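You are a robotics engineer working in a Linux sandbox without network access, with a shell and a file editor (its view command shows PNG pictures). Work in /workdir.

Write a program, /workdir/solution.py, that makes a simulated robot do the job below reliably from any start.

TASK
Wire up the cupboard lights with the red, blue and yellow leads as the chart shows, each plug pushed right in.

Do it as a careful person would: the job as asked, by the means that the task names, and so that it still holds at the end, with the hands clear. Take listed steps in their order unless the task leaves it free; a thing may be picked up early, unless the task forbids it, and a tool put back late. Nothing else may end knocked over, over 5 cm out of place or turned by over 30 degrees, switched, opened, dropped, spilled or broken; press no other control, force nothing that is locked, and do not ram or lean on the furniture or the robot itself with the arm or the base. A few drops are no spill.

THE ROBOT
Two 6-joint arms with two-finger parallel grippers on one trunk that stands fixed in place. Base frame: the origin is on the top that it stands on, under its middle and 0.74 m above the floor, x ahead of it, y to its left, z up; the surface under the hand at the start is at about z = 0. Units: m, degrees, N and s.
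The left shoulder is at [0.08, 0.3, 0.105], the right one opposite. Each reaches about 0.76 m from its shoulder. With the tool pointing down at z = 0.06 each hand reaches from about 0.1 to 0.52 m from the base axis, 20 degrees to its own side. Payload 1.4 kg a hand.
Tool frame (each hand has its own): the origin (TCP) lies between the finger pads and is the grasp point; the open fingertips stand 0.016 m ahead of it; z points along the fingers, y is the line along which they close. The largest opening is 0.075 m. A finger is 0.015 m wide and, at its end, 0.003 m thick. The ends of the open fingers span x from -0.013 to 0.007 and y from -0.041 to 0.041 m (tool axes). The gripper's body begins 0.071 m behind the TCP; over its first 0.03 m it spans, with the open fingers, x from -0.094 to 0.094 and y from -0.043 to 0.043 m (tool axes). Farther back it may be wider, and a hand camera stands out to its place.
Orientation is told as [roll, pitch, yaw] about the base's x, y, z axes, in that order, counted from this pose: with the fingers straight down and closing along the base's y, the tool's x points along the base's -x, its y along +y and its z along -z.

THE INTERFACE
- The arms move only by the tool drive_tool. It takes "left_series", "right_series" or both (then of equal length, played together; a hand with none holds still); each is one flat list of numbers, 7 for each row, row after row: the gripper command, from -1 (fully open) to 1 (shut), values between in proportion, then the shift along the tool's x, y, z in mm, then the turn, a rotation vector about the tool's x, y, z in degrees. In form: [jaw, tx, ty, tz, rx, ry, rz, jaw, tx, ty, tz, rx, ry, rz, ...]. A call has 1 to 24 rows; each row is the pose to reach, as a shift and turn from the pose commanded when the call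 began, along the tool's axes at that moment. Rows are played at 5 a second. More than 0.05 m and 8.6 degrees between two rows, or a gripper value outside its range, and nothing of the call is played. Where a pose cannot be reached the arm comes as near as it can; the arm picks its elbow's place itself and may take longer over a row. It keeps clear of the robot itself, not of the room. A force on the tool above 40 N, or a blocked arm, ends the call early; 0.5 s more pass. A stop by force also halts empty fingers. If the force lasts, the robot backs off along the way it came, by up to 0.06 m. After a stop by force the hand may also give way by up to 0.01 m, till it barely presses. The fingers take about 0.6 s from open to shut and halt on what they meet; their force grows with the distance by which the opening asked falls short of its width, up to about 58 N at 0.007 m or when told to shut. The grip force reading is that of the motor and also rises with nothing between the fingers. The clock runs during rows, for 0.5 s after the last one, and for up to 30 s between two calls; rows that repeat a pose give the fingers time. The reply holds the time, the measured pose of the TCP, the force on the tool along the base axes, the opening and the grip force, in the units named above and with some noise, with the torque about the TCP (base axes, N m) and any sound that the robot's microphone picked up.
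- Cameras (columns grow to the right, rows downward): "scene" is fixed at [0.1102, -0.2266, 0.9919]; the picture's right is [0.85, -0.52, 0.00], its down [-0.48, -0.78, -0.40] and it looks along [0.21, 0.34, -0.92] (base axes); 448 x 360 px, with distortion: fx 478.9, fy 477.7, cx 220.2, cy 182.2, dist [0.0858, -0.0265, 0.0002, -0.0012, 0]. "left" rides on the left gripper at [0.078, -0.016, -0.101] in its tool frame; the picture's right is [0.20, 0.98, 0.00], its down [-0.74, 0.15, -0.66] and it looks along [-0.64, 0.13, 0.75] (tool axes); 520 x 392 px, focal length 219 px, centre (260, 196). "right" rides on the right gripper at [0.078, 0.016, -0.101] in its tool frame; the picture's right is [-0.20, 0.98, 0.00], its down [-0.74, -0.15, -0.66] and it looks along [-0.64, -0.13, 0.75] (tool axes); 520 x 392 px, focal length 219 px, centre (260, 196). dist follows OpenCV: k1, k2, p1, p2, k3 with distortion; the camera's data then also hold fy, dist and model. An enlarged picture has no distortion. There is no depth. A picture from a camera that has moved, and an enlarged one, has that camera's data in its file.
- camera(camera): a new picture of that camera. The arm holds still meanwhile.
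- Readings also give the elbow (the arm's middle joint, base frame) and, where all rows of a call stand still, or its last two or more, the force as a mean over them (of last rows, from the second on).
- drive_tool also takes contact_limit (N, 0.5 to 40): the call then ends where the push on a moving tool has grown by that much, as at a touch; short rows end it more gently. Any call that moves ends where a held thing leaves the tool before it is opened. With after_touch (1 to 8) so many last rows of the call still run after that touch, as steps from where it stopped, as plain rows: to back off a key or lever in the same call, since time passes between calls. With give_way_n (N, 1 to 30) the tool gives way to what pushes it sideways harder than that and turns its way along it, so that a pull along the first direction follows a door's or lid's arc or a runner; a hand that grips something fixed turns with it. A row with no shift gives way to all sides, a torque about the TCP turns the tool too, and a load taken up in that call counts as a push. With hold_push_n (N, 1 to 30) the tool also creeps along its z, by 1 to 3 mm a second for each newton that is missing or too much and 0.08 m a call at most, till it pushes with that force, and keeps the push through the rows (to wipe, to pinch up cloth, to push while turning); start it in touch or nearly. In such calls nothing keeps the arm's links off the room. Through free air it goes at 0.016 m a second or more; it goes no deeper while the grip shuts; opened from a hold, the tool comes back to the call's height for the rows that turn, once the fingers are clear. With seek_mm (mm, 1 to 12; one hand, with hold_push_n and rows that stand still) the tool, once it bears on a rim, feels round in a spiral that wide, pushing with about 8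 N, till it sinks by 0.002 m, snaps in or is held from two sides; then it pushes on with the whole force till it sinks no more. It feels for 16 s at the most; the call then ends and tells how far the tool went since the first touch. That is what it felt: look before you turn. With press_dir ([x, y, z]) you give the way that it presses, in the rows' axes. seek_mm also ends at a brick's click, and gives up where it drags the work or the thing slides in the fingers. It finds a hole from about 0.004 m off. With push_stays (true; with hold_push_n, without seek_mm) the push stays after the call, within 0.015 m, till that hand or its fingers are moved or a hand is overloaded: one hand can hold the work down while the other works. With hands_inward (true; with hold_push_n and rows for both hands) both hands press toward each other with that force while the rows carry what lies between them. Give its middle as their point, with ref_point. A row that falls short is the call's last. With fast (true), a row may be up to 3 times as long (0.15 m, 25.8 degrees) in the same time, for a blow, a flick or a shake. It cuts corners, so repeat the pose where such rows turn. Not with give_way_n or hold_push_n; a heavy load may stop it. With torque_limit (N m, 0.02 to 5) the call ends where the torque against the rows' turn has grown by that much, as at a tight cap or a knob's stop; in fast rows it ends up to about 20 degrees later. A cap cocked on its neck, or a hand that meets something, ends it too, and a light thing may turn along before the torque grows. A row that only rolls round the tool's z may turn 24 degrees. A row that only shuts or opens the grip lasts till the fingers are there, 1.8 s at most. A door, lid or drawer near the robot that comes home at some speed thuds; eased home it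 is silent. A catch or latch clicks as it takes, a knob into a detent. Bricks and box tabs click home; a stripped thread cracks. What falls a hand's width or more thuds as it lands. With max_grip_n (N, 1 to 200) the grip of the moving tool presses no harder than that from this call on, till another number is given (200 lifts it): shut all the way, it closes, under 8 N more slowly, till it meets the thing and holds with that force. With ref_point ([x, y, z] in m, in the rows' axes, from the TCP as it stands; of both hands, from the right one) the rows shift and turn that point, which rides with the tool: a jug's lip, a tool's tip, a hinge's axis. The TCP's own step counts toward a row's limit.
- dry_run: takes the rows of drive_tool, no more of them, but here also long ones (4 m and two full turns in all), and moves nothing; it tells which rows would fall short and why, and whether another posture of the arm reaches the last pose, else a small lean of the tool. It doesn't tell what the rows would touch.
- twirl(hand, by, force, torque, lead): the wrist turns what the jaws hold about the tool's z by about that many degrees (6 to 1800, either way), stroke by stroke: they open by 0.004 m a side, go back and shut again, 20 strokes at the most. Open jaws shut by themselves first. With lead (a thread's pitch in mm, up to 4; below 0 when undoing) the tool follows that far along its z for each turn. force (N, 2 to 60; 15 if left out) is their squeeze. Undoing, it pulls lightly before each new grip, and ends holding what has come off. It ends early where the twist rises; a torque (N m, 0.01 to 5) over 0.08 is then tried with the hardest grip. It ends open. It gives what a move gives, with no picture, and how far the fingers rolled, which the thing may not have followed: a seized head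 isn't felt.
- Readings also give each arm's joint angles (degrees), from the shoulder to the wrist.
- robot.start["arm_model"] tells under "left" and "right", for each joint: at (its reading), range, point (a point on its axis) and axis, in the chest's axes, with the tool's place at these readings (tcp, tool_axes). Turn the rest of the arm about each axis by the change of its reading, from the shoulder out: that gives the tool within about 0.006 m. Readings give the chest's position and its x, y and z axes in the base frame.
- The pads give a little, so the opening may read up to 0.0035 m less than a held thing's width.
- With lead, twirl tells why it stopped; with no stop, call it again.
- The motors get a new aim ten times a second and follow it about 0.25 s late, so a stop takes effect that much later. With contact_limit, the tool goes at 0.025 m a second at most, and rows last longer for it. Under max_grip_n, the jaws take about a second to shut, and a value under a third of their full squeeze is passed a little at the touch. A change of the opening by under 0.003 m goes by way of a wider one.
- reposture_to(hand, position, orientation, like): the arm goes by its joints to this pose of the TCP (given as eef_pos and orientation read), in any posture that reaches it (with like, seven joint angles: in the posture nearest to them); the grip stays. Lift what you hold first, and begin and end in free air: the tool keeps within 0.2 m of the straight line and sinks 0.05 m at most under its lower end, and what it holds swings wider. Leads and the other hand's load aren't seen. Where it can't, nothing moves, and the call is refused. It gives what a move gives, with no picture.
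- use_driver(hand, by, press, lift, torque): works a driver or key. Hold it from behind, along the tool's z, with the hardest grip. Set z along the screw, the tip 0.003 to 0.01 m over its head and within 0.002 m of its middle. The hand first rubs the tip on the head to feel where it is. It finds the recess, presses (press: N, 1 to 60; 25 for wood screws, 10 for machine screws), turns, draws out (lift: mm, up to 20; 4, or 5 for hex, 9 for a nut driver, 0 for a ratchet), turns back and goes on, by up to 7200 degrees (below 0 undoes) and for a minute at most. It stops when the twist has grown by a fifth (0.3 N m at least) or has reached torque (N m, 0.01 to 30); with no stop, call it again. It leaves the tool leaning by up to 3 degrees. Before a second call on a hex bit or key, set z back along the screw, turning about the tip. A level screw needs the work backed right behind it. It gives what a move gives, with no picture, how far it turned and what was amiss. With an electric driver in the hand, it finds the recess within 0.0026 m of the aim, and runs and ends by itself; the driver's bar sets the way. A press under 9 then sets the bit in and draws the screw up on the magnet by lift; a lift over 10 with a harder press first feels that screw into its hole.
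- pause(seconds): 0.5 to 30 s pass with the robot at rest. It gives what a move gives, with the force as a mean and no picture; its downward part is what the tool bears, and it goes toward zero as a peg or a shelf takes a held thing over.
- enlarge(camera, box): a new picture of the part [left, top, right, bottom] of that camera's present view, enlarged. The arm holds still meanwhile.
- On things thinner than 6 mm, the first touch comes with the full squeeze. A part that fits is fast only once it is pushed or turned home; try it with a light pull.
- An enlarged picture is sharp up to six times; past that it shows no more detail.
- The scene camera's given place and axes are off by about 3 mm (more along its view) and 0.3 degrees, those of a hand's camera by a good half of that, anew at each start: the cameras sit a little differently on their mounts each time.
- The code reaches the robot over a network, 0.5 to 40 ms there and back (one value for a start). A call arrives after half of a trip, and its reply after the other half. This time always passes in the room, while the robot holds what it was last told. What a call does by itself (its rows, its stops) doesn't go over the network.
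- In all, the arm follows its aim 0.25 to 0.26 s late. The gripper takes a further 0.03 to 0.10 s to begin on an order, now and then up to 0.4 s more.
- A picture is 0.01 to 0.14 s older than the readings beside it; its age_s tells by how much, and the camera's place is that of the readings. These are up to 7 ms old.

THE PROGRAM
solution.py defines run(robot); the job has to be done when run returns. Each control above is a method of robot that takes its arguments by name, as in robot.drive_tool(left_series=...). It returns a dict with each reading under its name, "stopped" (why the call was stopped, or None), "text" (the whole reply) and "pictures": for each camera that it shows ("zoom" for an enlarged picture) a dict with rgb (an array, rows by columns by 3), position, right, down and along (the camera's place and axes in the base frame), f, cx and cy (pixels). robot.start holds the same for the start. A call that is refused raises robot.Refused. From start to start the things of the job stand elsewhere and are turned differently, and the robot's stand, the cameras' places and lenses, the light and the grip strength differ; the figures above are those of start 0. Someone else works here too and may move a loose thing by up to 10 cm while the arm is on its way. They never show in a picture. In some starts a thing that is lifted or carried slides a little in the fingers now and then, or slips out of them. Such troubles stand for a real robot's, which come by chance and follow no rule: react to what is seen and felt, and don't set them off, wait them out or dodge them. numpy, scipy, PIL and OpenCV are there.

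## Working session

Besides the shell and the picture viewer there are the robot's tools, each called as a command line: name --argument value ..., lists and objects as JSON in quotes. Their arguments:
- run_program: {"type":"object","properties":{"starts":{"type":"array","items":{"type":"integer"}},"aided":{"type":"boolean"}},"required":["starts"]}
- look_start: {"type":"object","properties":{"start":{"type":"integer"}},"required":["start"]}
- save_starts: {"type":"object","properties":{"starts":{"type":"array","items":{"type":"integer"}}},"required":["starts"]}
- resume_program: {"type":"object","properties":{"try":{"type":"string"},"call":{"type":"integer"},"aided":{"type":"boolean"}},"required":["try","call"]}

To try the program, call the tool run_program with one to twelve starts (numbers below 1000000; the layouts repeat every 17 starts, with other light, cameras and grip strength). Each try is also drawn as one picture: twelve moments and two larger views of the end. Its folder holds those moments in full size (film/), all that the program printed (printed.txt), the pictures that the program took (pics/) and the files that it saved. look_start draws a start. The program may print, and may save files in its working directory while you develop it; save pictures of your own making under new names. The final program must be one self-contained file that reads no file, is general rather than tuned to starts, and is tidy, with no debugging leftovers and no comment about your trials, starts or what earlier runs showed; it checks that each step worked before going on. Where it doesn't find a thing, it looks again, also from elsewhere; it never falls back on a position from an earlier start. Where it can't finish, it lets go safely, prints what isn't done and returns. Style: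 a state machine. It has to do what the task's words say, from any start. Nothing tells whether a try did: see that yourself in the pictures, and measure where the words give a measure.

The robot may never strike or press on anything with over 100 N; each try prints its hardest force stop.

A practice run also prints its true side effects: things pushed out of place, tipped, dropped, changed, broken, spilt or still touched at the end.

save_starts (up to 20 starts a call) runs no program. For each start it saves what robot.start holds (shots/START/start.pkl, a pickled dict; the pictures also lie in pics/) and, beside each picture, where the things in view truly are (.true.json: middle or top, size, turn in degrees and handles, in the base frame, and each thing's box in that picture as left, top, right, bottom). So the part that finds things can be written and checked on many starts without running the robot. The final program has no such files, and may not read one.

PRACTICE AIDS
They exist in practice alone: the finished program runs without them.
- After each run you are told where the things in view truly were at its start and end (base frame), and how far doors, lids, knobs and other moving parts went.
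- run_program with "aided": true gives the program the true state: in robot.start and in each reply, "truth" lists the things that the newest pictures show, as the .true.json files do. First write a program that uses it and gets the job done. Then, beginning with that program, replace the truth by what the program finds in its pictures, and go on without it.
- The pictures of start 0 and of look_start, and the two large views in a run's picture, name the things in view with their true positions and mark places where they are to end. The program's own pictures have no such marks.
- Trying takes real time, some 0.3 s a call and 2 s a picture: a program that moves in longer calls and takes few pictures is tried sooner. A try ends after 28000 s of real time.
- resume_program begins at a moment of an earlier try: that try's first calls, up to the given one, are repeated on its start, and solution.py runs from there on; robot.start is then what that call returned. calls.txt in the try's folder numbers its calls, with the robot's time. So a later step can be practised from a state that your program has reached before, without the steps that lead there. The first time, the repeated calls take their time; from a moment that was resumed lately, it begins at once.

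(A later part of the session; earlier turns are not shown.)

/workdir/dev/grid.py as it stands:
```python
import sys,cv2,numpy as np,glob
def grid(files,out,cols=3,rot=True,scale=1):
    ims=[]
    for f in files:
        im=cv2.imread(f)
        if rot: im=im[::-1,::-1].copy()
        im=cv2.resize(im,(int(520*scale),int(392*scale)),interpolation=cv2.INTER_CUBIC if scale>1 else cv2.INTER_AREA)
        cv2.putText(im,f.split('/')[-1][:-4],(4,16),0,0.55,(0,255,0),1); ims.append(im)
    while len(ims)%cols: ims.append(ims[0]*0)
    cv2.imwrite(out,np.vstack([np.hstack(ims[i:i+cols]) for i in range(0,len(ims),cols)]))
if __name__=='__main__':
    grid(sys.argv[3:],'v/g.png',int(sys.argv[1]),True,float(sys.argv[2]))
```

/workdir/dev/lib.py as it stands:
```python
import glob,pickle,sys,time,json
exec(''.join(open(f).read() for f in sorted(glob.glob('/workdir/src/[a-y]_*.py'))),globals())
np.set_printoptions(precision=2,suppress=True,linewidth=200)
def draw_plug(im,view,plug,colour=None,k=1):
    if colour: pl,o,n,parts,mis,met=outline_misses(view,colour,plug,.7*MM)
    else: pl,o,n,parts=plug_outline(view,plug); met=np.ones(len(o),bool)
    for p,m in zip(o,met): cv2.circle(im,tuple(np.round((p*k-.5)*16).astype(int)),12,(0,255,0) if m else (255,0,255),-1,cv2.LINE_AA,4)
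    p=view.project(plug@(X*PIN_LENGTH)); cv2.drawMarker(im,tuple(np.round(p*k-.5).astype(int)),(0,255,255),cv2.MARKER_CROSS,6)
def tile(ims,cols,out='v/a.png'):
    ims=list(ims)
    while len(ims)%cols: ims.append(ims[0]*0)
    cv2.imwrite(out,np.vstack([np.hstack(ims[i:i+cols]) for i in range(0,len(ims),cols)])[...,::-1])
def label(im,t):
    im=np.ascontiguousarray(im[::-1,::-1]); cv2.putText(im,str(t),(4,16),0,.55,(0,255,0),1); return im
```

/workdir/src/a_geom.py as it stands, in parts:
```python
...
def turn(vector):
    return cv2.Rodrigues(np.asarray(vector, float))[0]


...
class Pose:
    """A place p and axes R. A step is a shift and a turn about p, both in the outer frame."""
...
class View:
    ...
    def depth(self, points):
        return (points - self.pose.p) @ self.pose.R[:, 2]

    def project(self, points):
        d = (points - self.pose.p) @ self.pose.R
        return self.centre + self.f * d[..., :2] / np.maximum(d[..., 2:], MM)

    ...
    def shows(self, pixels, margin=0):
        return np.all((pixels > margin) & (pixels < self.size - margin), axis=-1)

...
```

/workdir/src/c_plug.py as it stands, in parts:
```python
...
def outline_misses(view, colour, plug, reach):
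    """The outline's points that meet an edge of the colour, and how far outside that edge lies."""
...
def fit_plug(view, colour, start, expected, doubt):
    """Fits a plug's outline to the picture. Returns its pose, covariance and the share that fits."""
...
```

View /workdir/start0/pics/000_scene.png

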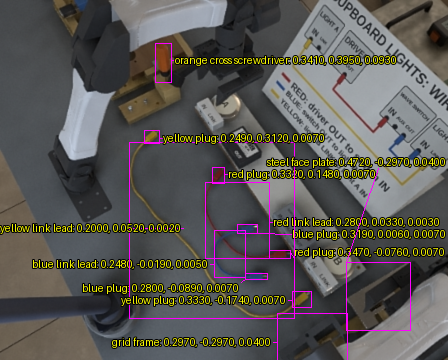

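```bash
cd /workdir && rm -f /tmp/ba.pkl && cat > dev/plugview.py <<'E'
import sys; sys.path.insert(0,'dev')
import lib; from lib import *
G=pickle.load(open('/tmp/G.pkl','rb'))
c=[]
for k,g in G.items():
    for v,p,sh in g:
        sc=v.f/v.depth(p.p)*MM
        px=v.project(p@(-X*.012))
        if v.shows(px,25*sc): c.append((sc,k,v,p,sh,px))
c.sort(key=lambda t:-t[0])
ims=[]
for sc,k,v,p,sh,px in c[:60:3]:
    w=34*sc
    K=400/(2*w)
    M=np.array([[K,0,200-K*(px[0]-.5)],[0,K,200-K*(px[1]-.5)]])
    im=cv2.warpAffine(v.rgb.astype(np.uint8),M,(400,400),flags=cv2.INTER_CUBIC)
    ims.append(label(im,'%s %.1f %.2f'%(k[0][4:],sc,sh)))
tile(ims,5)
for k,g in G.items():
    a=np.array([[*(p.p*1000),p.heading/DEG,sh] for v,p,sh in g]); print(k,len(g),a.mean(0),a.std(0))
E
python3 dev/plugview.py
```

```text
('005_start8', 'red', 0) 6 [ -44.83  189.16    6.4  -168.53    0.52] [ 0.65  1.53  0.15 15.04  0.11]
('005_start8', 'red', 1) 12 [-20.25 190.85   6.35   2.17   0.73] [0.66 1.51 0.07 2.54 0.07]
('005_start8', 'yellow', 2) 1 [ 37.49 324.69   6.29 -17.21   0.66] [0. 0. 0. 0. 0.]
('005_start8', 'red', 3) 8 [-86.38 -32.43   6.31 -45.13   0.7 ] [0.63 1.08 0.13 2.49 0.12]
('005_start8', 'blue', 4) 9 [-40.49 -99.07   6.37  -0.6    0.61] [0.65 0.87 0.09 0.68 0.08]
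('005_start8', 'yellow', 5) 6 [ -77.13 -153.41    6.4   -14.67    0.65] [0.6  0.82 0.09 1.34 0.12]
('005_start8', 'blue', 6) 1 [ -71.05 -200.06    6.39  168.98    0.54] [0. 0. 0. 0. 0.]
('005_start8', 'blue', 7) 4 [ -63.9  -100.19    6.3  -178.4     0.53] [2.67 0.61 0.07 0.29 0.06]
('005_start8', 'blue', 8) 4 [ -46.14 -204.28    6.41  -13.71    0.65] [0.69 0.48 0.06 0.17 0.15]
('005_start8', 'yellow', 9) 1 [ -97.49 -146.97    6.49  162.29    0.54] [0. 0. 0. 0. 0.]
('005_start14', 'red', 10) 5 [-109.2   186.53    6.4  -157.05    0.58] [2.52 1.31 0.07 1.39 0.1 ]
('005_start14', 'red', 11) 7 [-82.   -37.16   6.34 -27.69   0.66] [1.46 1.06 0.09 2.26 0.12]
('005_start14', 'red', 12) 3 [-103.55  -25.82    6.45  153.84    0.6 ] [0.23 0.59 0.01 0.88 0.07]
('005_start14', 'yellow', 13) 2 [-151.29  218.27    6.3    15.16    0.57] [0.12 0.84 0.01 0.39 0.07]
('005_start14', 'blue', 14) 12 [-28.38 -99.61   6.33 -15.07   0.7 ] [0.63 0.49 0.08 1.46 0.11]
('005_start14', 'red', 15) 1 [-86.21 193.06   6.32  17.19   0.59] [0. 0. 0. 0. 0.]
('005_start14', 'blue', 16) 1 [-52.5  -94.06   6.13 161.96   0.59] [0. 0. 0. 0. 0.]
('005_start14', 'yellow', 17) 2 [ -56.17 -262.77    6.31 -171.42    0.64] [0.11 0.6  0.07 0.19 0.04]
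('005_start14', 'blue', 18) 5 [ -67.92 -197.4     6.4   -29.31    0.7 ] [0.66 0.47 0.02 1.8  0.14]
('005_start14', 'yellow', 19) 1 [ -31.16 -257.04    6.31   13.03    0.51] [0. 0. 0. 0. 0.]
('005_start1', 'red', 20) 3 [-64.76  77.28   6.3   24.58   0.73] [0.71 1.22 0.1  0.66 0.04]
('005_start1', 'red', 21) 3 [ -87.67   66.29    6.29 -154.39    0.62] [1.   1.09 0.11 2.71 0.06]
('005_start1', 'red', 22) 7 [ -63.8  -156.23    6.36  -26.6     0.69] [0.91 0.96 0.08 3.32 0.11]
('005_start1', 'blue', 23) 4 [ -61.8  -100.94    6.38    3.99    0.58] [0.86 1.43 0.03 3.93 0.06]
('005_start1', 'yellow', 24) 1 [-102.78  201.97    6.37 -154.26    0.48] [0. 0. 0. 0. 0.]
('005_start1', 'yellow', 25) 1 [  32.58 -268.      6.36    9.73    0.72] [0. 0. 0. 0. 0.]
('005_start1', 'red', 26) 3 [ -85.83 -145.71    6.45  155.59    0.6 ] [0.33 0.22 0.01 0.75 0.07]
('005_start1', 'blue', 27) 4 [ -55.29 -204.64    6.44   -3.88    0.62] [0.64 0.68 0.04 0.93 0.15]
('005_start1', 'yellow', 28) 1 [   7.02 -270.43    6.48  176.94    0.57] [0. 0. 0. 0. 0.]
('005_start1', 'blue', 29) 1 [ -86.9  -104.42    6.46 -148.3     0.52] [0. 0. 0. 0. 0.]
('005_start1', 'blue', 30) 1 [ -80.77 -201.24    6.46  173.24    0.44] [0. 0. 0. 0. 0.]
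('004_start3', 'yellow', 31) 4 [-41.88 252.14   6.33  -3.93   0.68] [0.22 0.67 0.1  3.53 0.07]
('004_start3', 'blue', 32) 1 [ -78.9    -3.73    6.22 -164.65    0.5 ] [0. 0. 0. 0. 0.]
('004_start3', 'blue', 33) 1 [ -44.18  -97.91    6.3  -176.73    0.44] [0. 0. 0. 0. 0.]
('004_start3', 'red', 34) 3 [ -77.8  -146.56    6.37  -15.22    0.79] [0.17 0.84 0.05 1.68 0.07]
('004_start3', 'red', 35) 3 [-117.91   84.31    6.41   30.96    0.68] [0.09 0.99 0.07 1.19 0.18]
('004_start3', 'blue', 36) 4 [-28.02 -97.29   6.39   1.89   0.75] [0.34 0.96 0.05 1.23 0.13]
('004_start3', 'blue', 37) 3 [-50.86   5.67   6.37  14.78   0.6 ] [0.69 1.85 0.08 1.82 0.14]
('004_start3', 'red', 38) 1 [-102.13 -138.65    6.5   163.72    0.53] [0. 0. 0. 0. 0.]
('004_start3', 'yellow', 39) 1 [-109.74 -238.37    6.42  -13.33    0.76] [0. 0. 0. 0. 0.]
('003_start0', 'red', 40) 1 [ -39.72 -135.68    6.41  157.49    0.67] [0. 0. 0. 0. 0.]
('003_start0', 'yellow', 41) 1 [ -29.12 -236.46    6.37    3.61    0.59] [0. 0. 0. 0. 0.]
('003_start0', 'red', 42) 1 [ -16.43 -144.75    6.39  -24.26    0.7 ] [0. 0. 0. 0. 0.]
```

View /workdir/v/a.png

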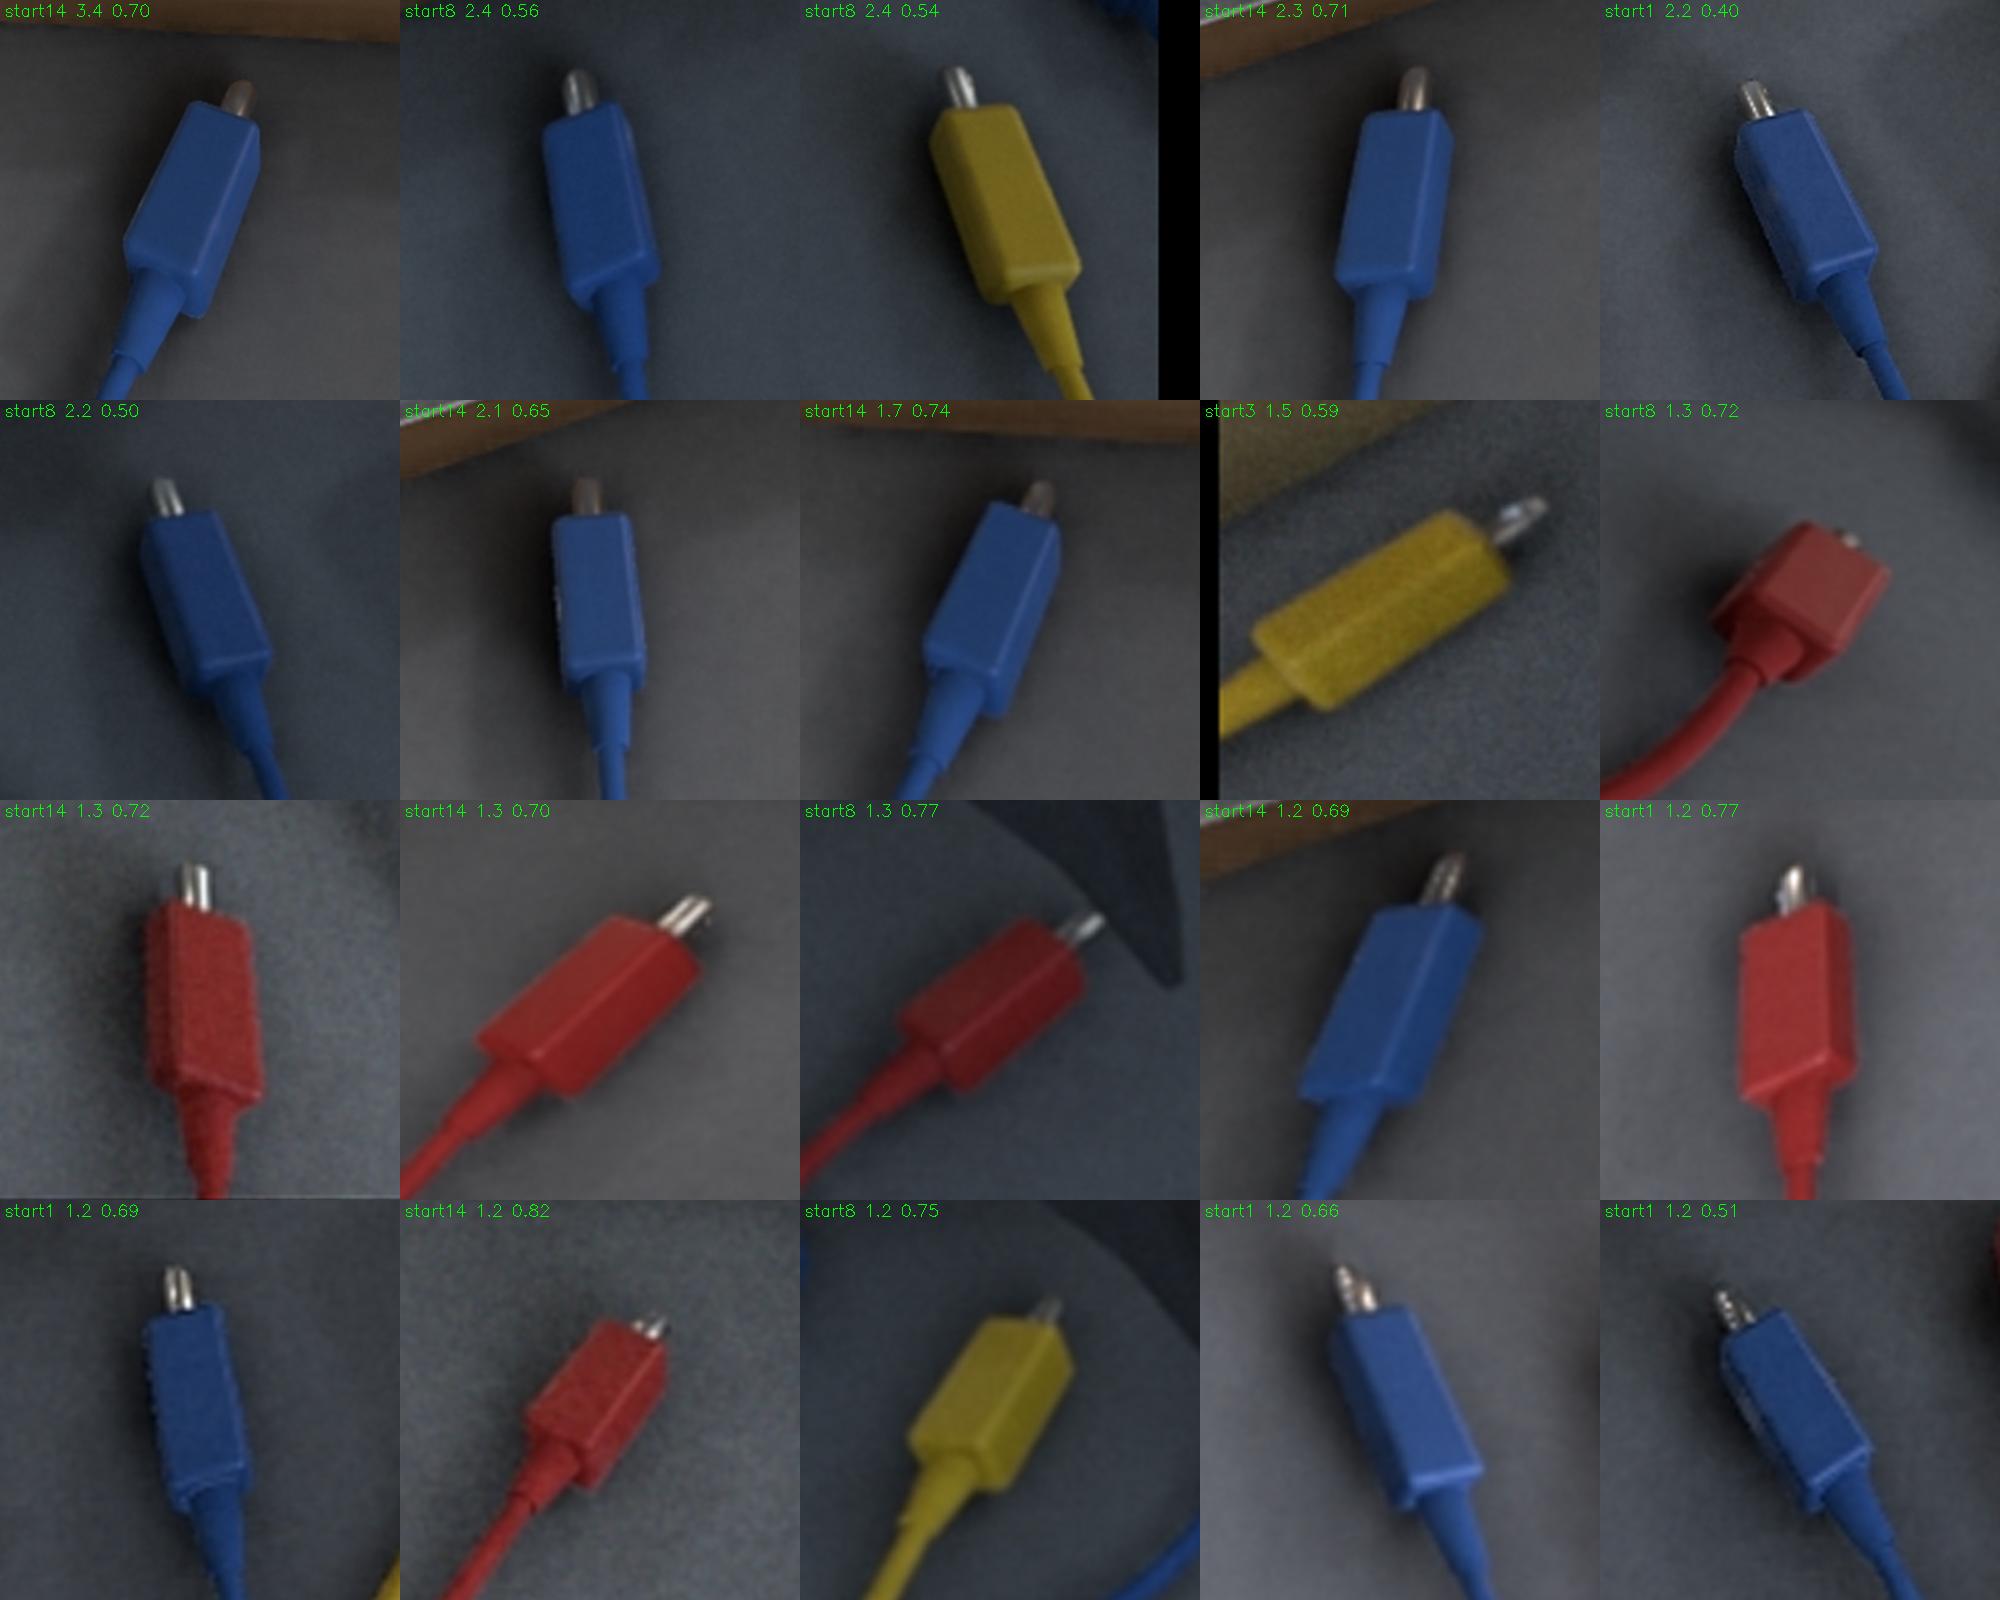

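```bash
cd /workdir && cat > dev/plugdims.py <<'E'
import sys; sys.path.insert(0,'dev')
import lib; from lib import *
G=pickle.load(open('/tmp/G.pkl','rb'))
c=[]
for k,g in G.items():
    for v,p,sh in g:
        if abs(p.heading)>1.5: p=Pose(p@(-X*.024),turn(Z*(p.heading+np.pi)))
        sc=v.f/v.depth(p.p)*MM
        px=v.project(p@(-X*.012))
        if v.shows(px,25*sc): c.append([sc,k[1],v,p])
c.sort(key=lambda t:-t[0]); c=c[:40]; del G
pickle.dump(c,open('/tmp/c.pkl','wb'))
D=np.diag(np.r_[20*MM,20*MM,.1*MM,.3*DEG,.3*DEG,30*DEG]**2)
def setp(x):
    lib.PLUG_WIDTH,lib.PLUG_LENGTH,lib.PLUG_ROUNDING,lib.BOOT_LENGTH=x[:4]*MM; lib.BOOT_RADII=(x[4]*MM,x[5]*MM)
def cost(x,upd=False):
    setp(x); t=[]
    for e in c[:24]:
        sc,col,v,p=e
        s=Pose([*p.p[:2],.0065],turn(Z*p.heading))
        q,_,sh=fit_plug(v,col,s,s,D)
        pl,o,n,parts,mis,met=outline_misses(v,col,q,.7*MM)
        t.append(np.mean(np.where(met,np.minimum((mis/sc)**2,.5),.5)))
        if upd: e[3]=q
    return np.mean(t)
x=np.array([13,28,1.2,14,4.2,2.8]); b=cost(x,True); st=np.array([.4,2,.4,2,.4,.4])
for it in range(5):
    for i in range(6):
        for s in (1,-1):
            while True:
                y=x.copy(); y[i]+=s*st[i]; f=cost(y)
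                if f<b-1e-4: x,b=y,f
                else: break
    b=cost(x,True); print(x,b,flush=True); st*=.6
ims=[]
for sc,col,v,p in c[:20]:
    px=v.project(p@(-X*.016)); w=34*sc; K=400/(2*w)
    M=np.array([[K,0,200-K*(px[0]-.5)],[0,K,200-K*(px[1]-.5)]])
    im=cv2.warpAffine(v.rgb.astype(np.uint8),M,(400,400),flags=cv2.INTER_CUBIC)
    pl,o,n,parts,mis,met=outline_misses(v,col,p,.7*MM)
    for q,m in zip(o,met): cv2.circle(im,tuple(np.round(((q-px)*K+200)*16).astype(int)),12,(0,255,0) if m else (255,0,255),-1,cv2.LINE_AA,4)
    for L in (0,10,14): cv2.drawMarker(im,tuple(np.round((v.project(p@(X*L*MM))-px)*K+200).astype(int)),(0,255,255),cv2.MARKER_CROSS,6)
    ims.append(label(im,'%.1f %.2f'%(sc,met.mean())))
tile(ims,5)
E
time python3 dev/plugdims.py
```

```text
[12.6 22.   1.6 12.   4.6  2.8] 0.10435317774223078
[12.6 22.   1.6 12.   4.6  2.8] 0.10442748721693167
[12.6  22.    1.6  11.28  4.74  2.8 ] 0.10279475144114858
[12.6  22.43  1.6  10.42  4.83  2.71] 0.09687196322941127
[12.6  23.21  1.65  9.64  4.78  2.71] 0.08718170285046782
real	0m20.913s
user	0m20.406s
sys	0m0.684s
```

View /workdir/v/a.png

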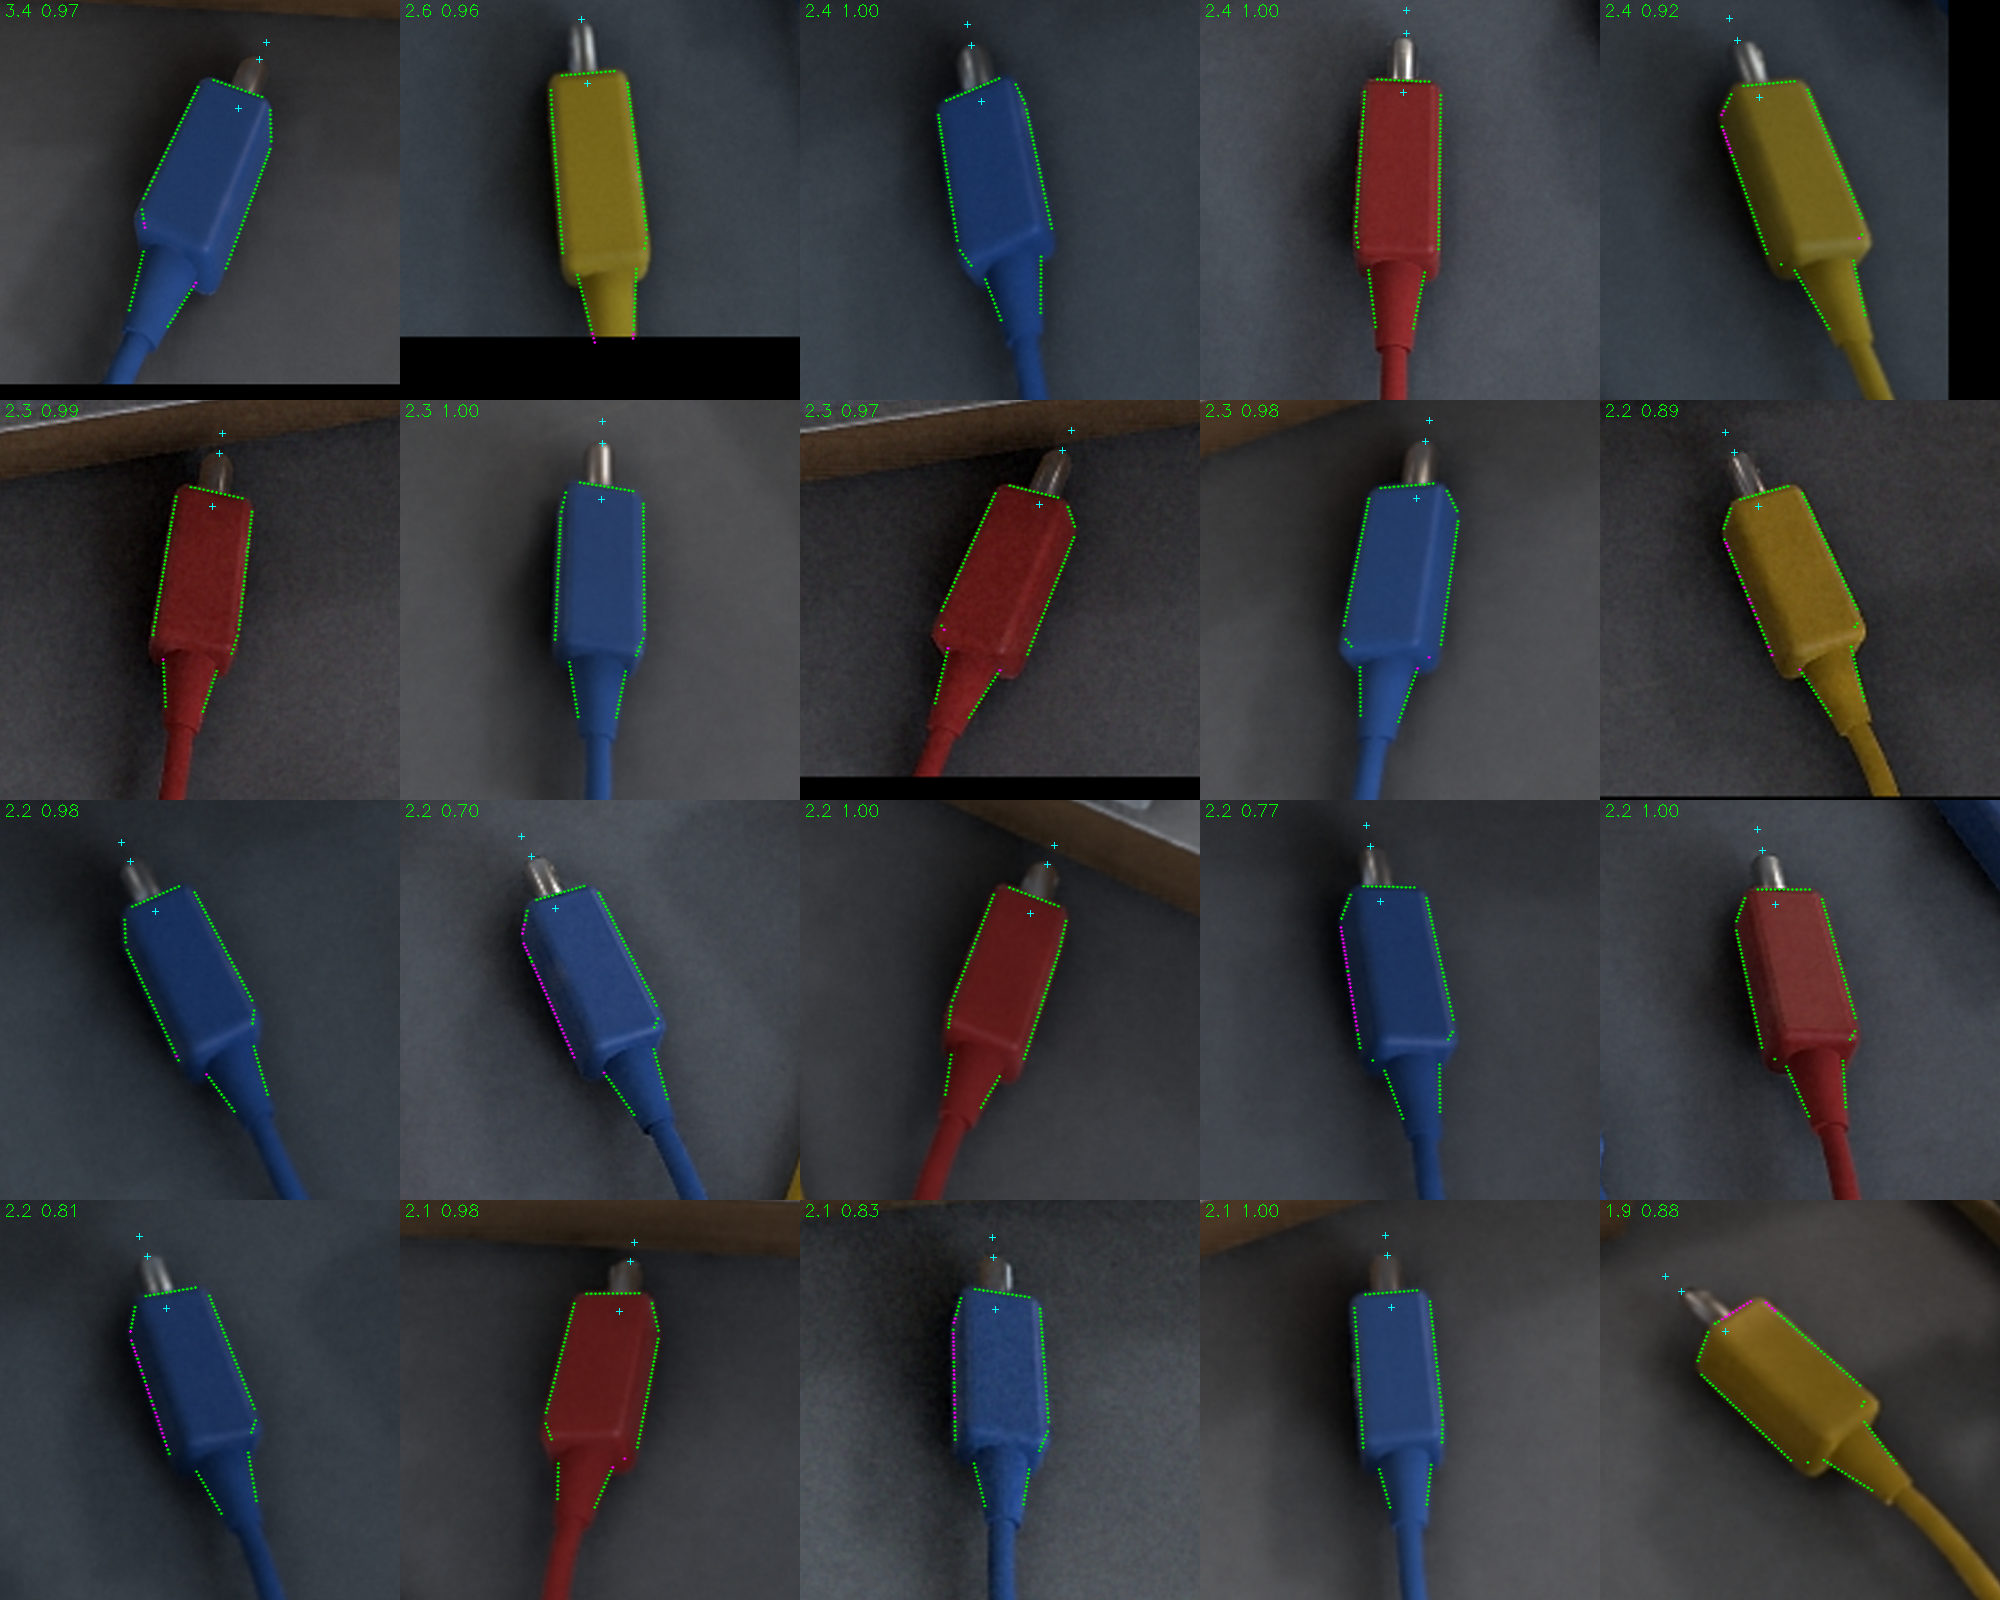

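```bash
cd /workdir && python3 - <<'E'
import pickle,numpy as np
s=pickle.load(open('shots/0/start.pkl','rb'))
for k,v in s.items():
    if k not in('pictures',): print(k,v)
for c,p in s['pictures'].items(): print(c,{k:v for k,v in p.items() if k!='rgb'})
E
cat runs/005_start8/printed.txt | tail -20; head -20 runs/005_start8/calls.txt
```

```text
stopped None
text clock: 0.0
left_eef_pos: [0.3973, 0.2943, 0.1146]
left_orientation: [-0.7, 0.7, 0.2]
left_contact_force: [0.1, -0.2, 0.5]
left_moment: [0.0, 0.0, 0.0]
left_finger_gap: 0.075
left_grasp_force: 0.1
left_joint angles: [0.5, 25.1, 0.0, 76.3, 79.3, 89.3, 0.7]
left_elbow: [0.1921, 0.299, 0.3439]
right_eef_pos: [0.3981, -0.2945, 0.1221]
right_orientation: [0.7, 1.1, -0.3]
right_contact_force: [-1.1, 0.1, 0.5]
right_moment: [0.04, -0.01, 0.01]
right_finger_gap: 0.075
right_grasp_force: 0.0
right_joint angles: [0.4, 25.9, 0.0, 73.6, 81.6, 89.3, 0.7]
right_elbow: [0.195, -0.299, 0.343]
chest position: [0.0, -0.0001, 0.1051]
chest axes: [[1.0, 0.0, 0.0], [0.0, 1.0, 0.0], [0.0, 0.0, 1.0]]
clock 0.0
left_eef_pos [0.3973, 0.2943, 0.1146]
left_orientation [-0.7, 0.7, 0.2]
left_contact_force [0.1, -0.2, 0.5]
left_moment [0.0, 0.0, 0.0]
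left_finger_gap 0.075
left_grasp_force 0.1
left_joint angles [0.5, 25.1, 0.0, 76.3, 79.3, 89.3, 0.7]
left_elbow [0.1921, 0.299, 0.3439]
right_eef_pos [0.3981, -0.2945, 0.1221]
right_orientation [0.7, 1.1, -0.3]
right_contact_force [-1.1, 0.1, 0.5]
right_moment [0.04, -0.01, 0.01]
right_finger_gap 0.075
right_grasp_force 0.0
right_joint angles [0.4, 25.9, 0.0, 73.6, 81.6, 89.3, 0.7]
right_elbow [0.195, -0.299, 0.343]
chest position [0.0, -0.0001, 0.1051]
chest axes [[1.0, 0.0, 0.0], [0.0, 1.0, 0.0], [0.0, 0.0, 1.0]]
arm_model {'left': {'at': [0.52, 25.14, 0.0, 76.26, 79.27, 89.29, 0.72], 'range': [[-148.0, 173.0], [-88.0, 118.0], [0.0, 0.0], [2.0, 175.0], [-88.0, 88.0], [2.0, 178.0], [-118.0, 118.0]], 'point': [[0.06, 0.3, -0.0409], [0.08, 0.2998, 0.0], [0.08, 0.2998, 0.0], [0.1922, 0.2988, 0.239], [0.4442, 0.2965, 0.2494], [0.4828, 0.2962, 0.1749], [0.4429, 0.2961, 0.1401]], 'axis': [[0.0, 0.0, -1.0], [0.009, 1.0, 0.0], [0.0, 0.0, 0.0], [0.009, 1.0, 0.0], [0.009, 1.0, 0.0], [0.9999, -0.009, -0.0117], [0.0118, 0.0123, 0.9999]], 'slides': [False, False, False, False, False, False, False], 'tcp': [0.3973, 0.2943, 0.0096], 'tool_axes': [[-0.9999, -0.0035, 0.0119], [-0.0036, 0.9999, -0.0122], [-0.0118, -0.0123, -0.9999]]}, 'right': {'at': [0.45, 25.89, 0.0, 73.58, 81.64, 89.26, 0.74], 'range': [[-148.0, 173.0], [-88.0, 118.0], [0.0, 0.0], [2.0, 175.0], [-88.0, 88.0], [2.0, 178.0], [-118.0, 118.0]], 'point': [[0.06, -0.3, -0.0409], [0.08, -0.2998, 0.0], [0.08, -0.2998, 0.0], [0.1953, -0.2989, 0.2375], [0.4468, -0.2969, 0.2564], [0.4848, -0.2967, 0.1816], [0.4447, -0.2965, 0.1471]], 'axis': [[0.0, 0.0, 1.0], [-0.0078, 1.0, 0.0], [0.0, 0.0, 0.0], [-0.0078, 1.0, 0.0], [-0.0078, 1.0, 0.0], [-0.9998, -0.0078, 0.0194], [-0.0195, 0.0127, -0.9997]], 'slides': [False, False, False, False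, False, False, False], 'tcp': [0.3981, -0.2946, 0.017], 'tool_axes': [[-0.9998, 0.005, 0.0195], [0.0052, 0.9999, 0.0126], [-0.0195, 0.0127, -0.9997]]}}
scene {'position': array([ 0.1102, -0.2266,  0.9919]), 'right': array([ 0.8541, -0.5201,  0.    ]), 'down': array([-0.4775, -0.7842, -0.3963]), 'along': array([ 0.2061,  0.3385, -0.9181]), 'f': 478.9, 'cx': 220.2, 'cy': 182.2, 'fy': 477.7, 'dist': array([ 0.0858, -0.0265,  0.0002, -0.0012,  0.    ]), 'model': 'radial', 'age_s': 0.123}
right {'position': array([ 0.3237, -0.2807,  0.224 ]), 'right': array([0.2075, 0.9782, 0.0088]), 'down': array([ 0.7507, -0.165 ,  0.6398]), 'along': array([ 0.6273, -0.1261, -0.7685]), 'f': 218.9, 'cx': 260.0, 'cy': 196.0, 'age_s': 0.045}
left {'position': array([0.3219, 0.2791, 0.2177]), 'right': array([-0.2066,  0.9784, -0.0092]), 'down': array([0.7459, 0.1636, 0.6456]), 'along': array([ 0.6332,  0.1265, -0.7636]), 'f': 218.9, 'cx': 260.0, 'cy': 196.0, 'age_s': 0.02}
1 0.0 s enlarge
2 2.2 s drive_tool
3 4.3 s drive_tool
4 5.6 s drive_tool
5 5.6 s enlarge
6 5.7 s enlarge
7 5.7 s enlarge
8 5.7 s enlarge
9 7.0 s drive_tool
10 9.2 s drive_tool
11 9.2 s camera
12 9.2 s enlarge
13 10.5 s drive_tool
14 10.6 s camera
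15 10.6 s enlarge
16 11.9 s drive_tool
17 11.9 s camera
18 12.0 s enlarge
19 13.3 s drive_tool
20 13.3 s camera
```

```bash
cd /workdir && python3 dev/grid.py 3 1.2 $(ls runs/005_start14/pics/*.png | grep -v scene | sed -n '20,28p') 
```

```text
(no output)
```

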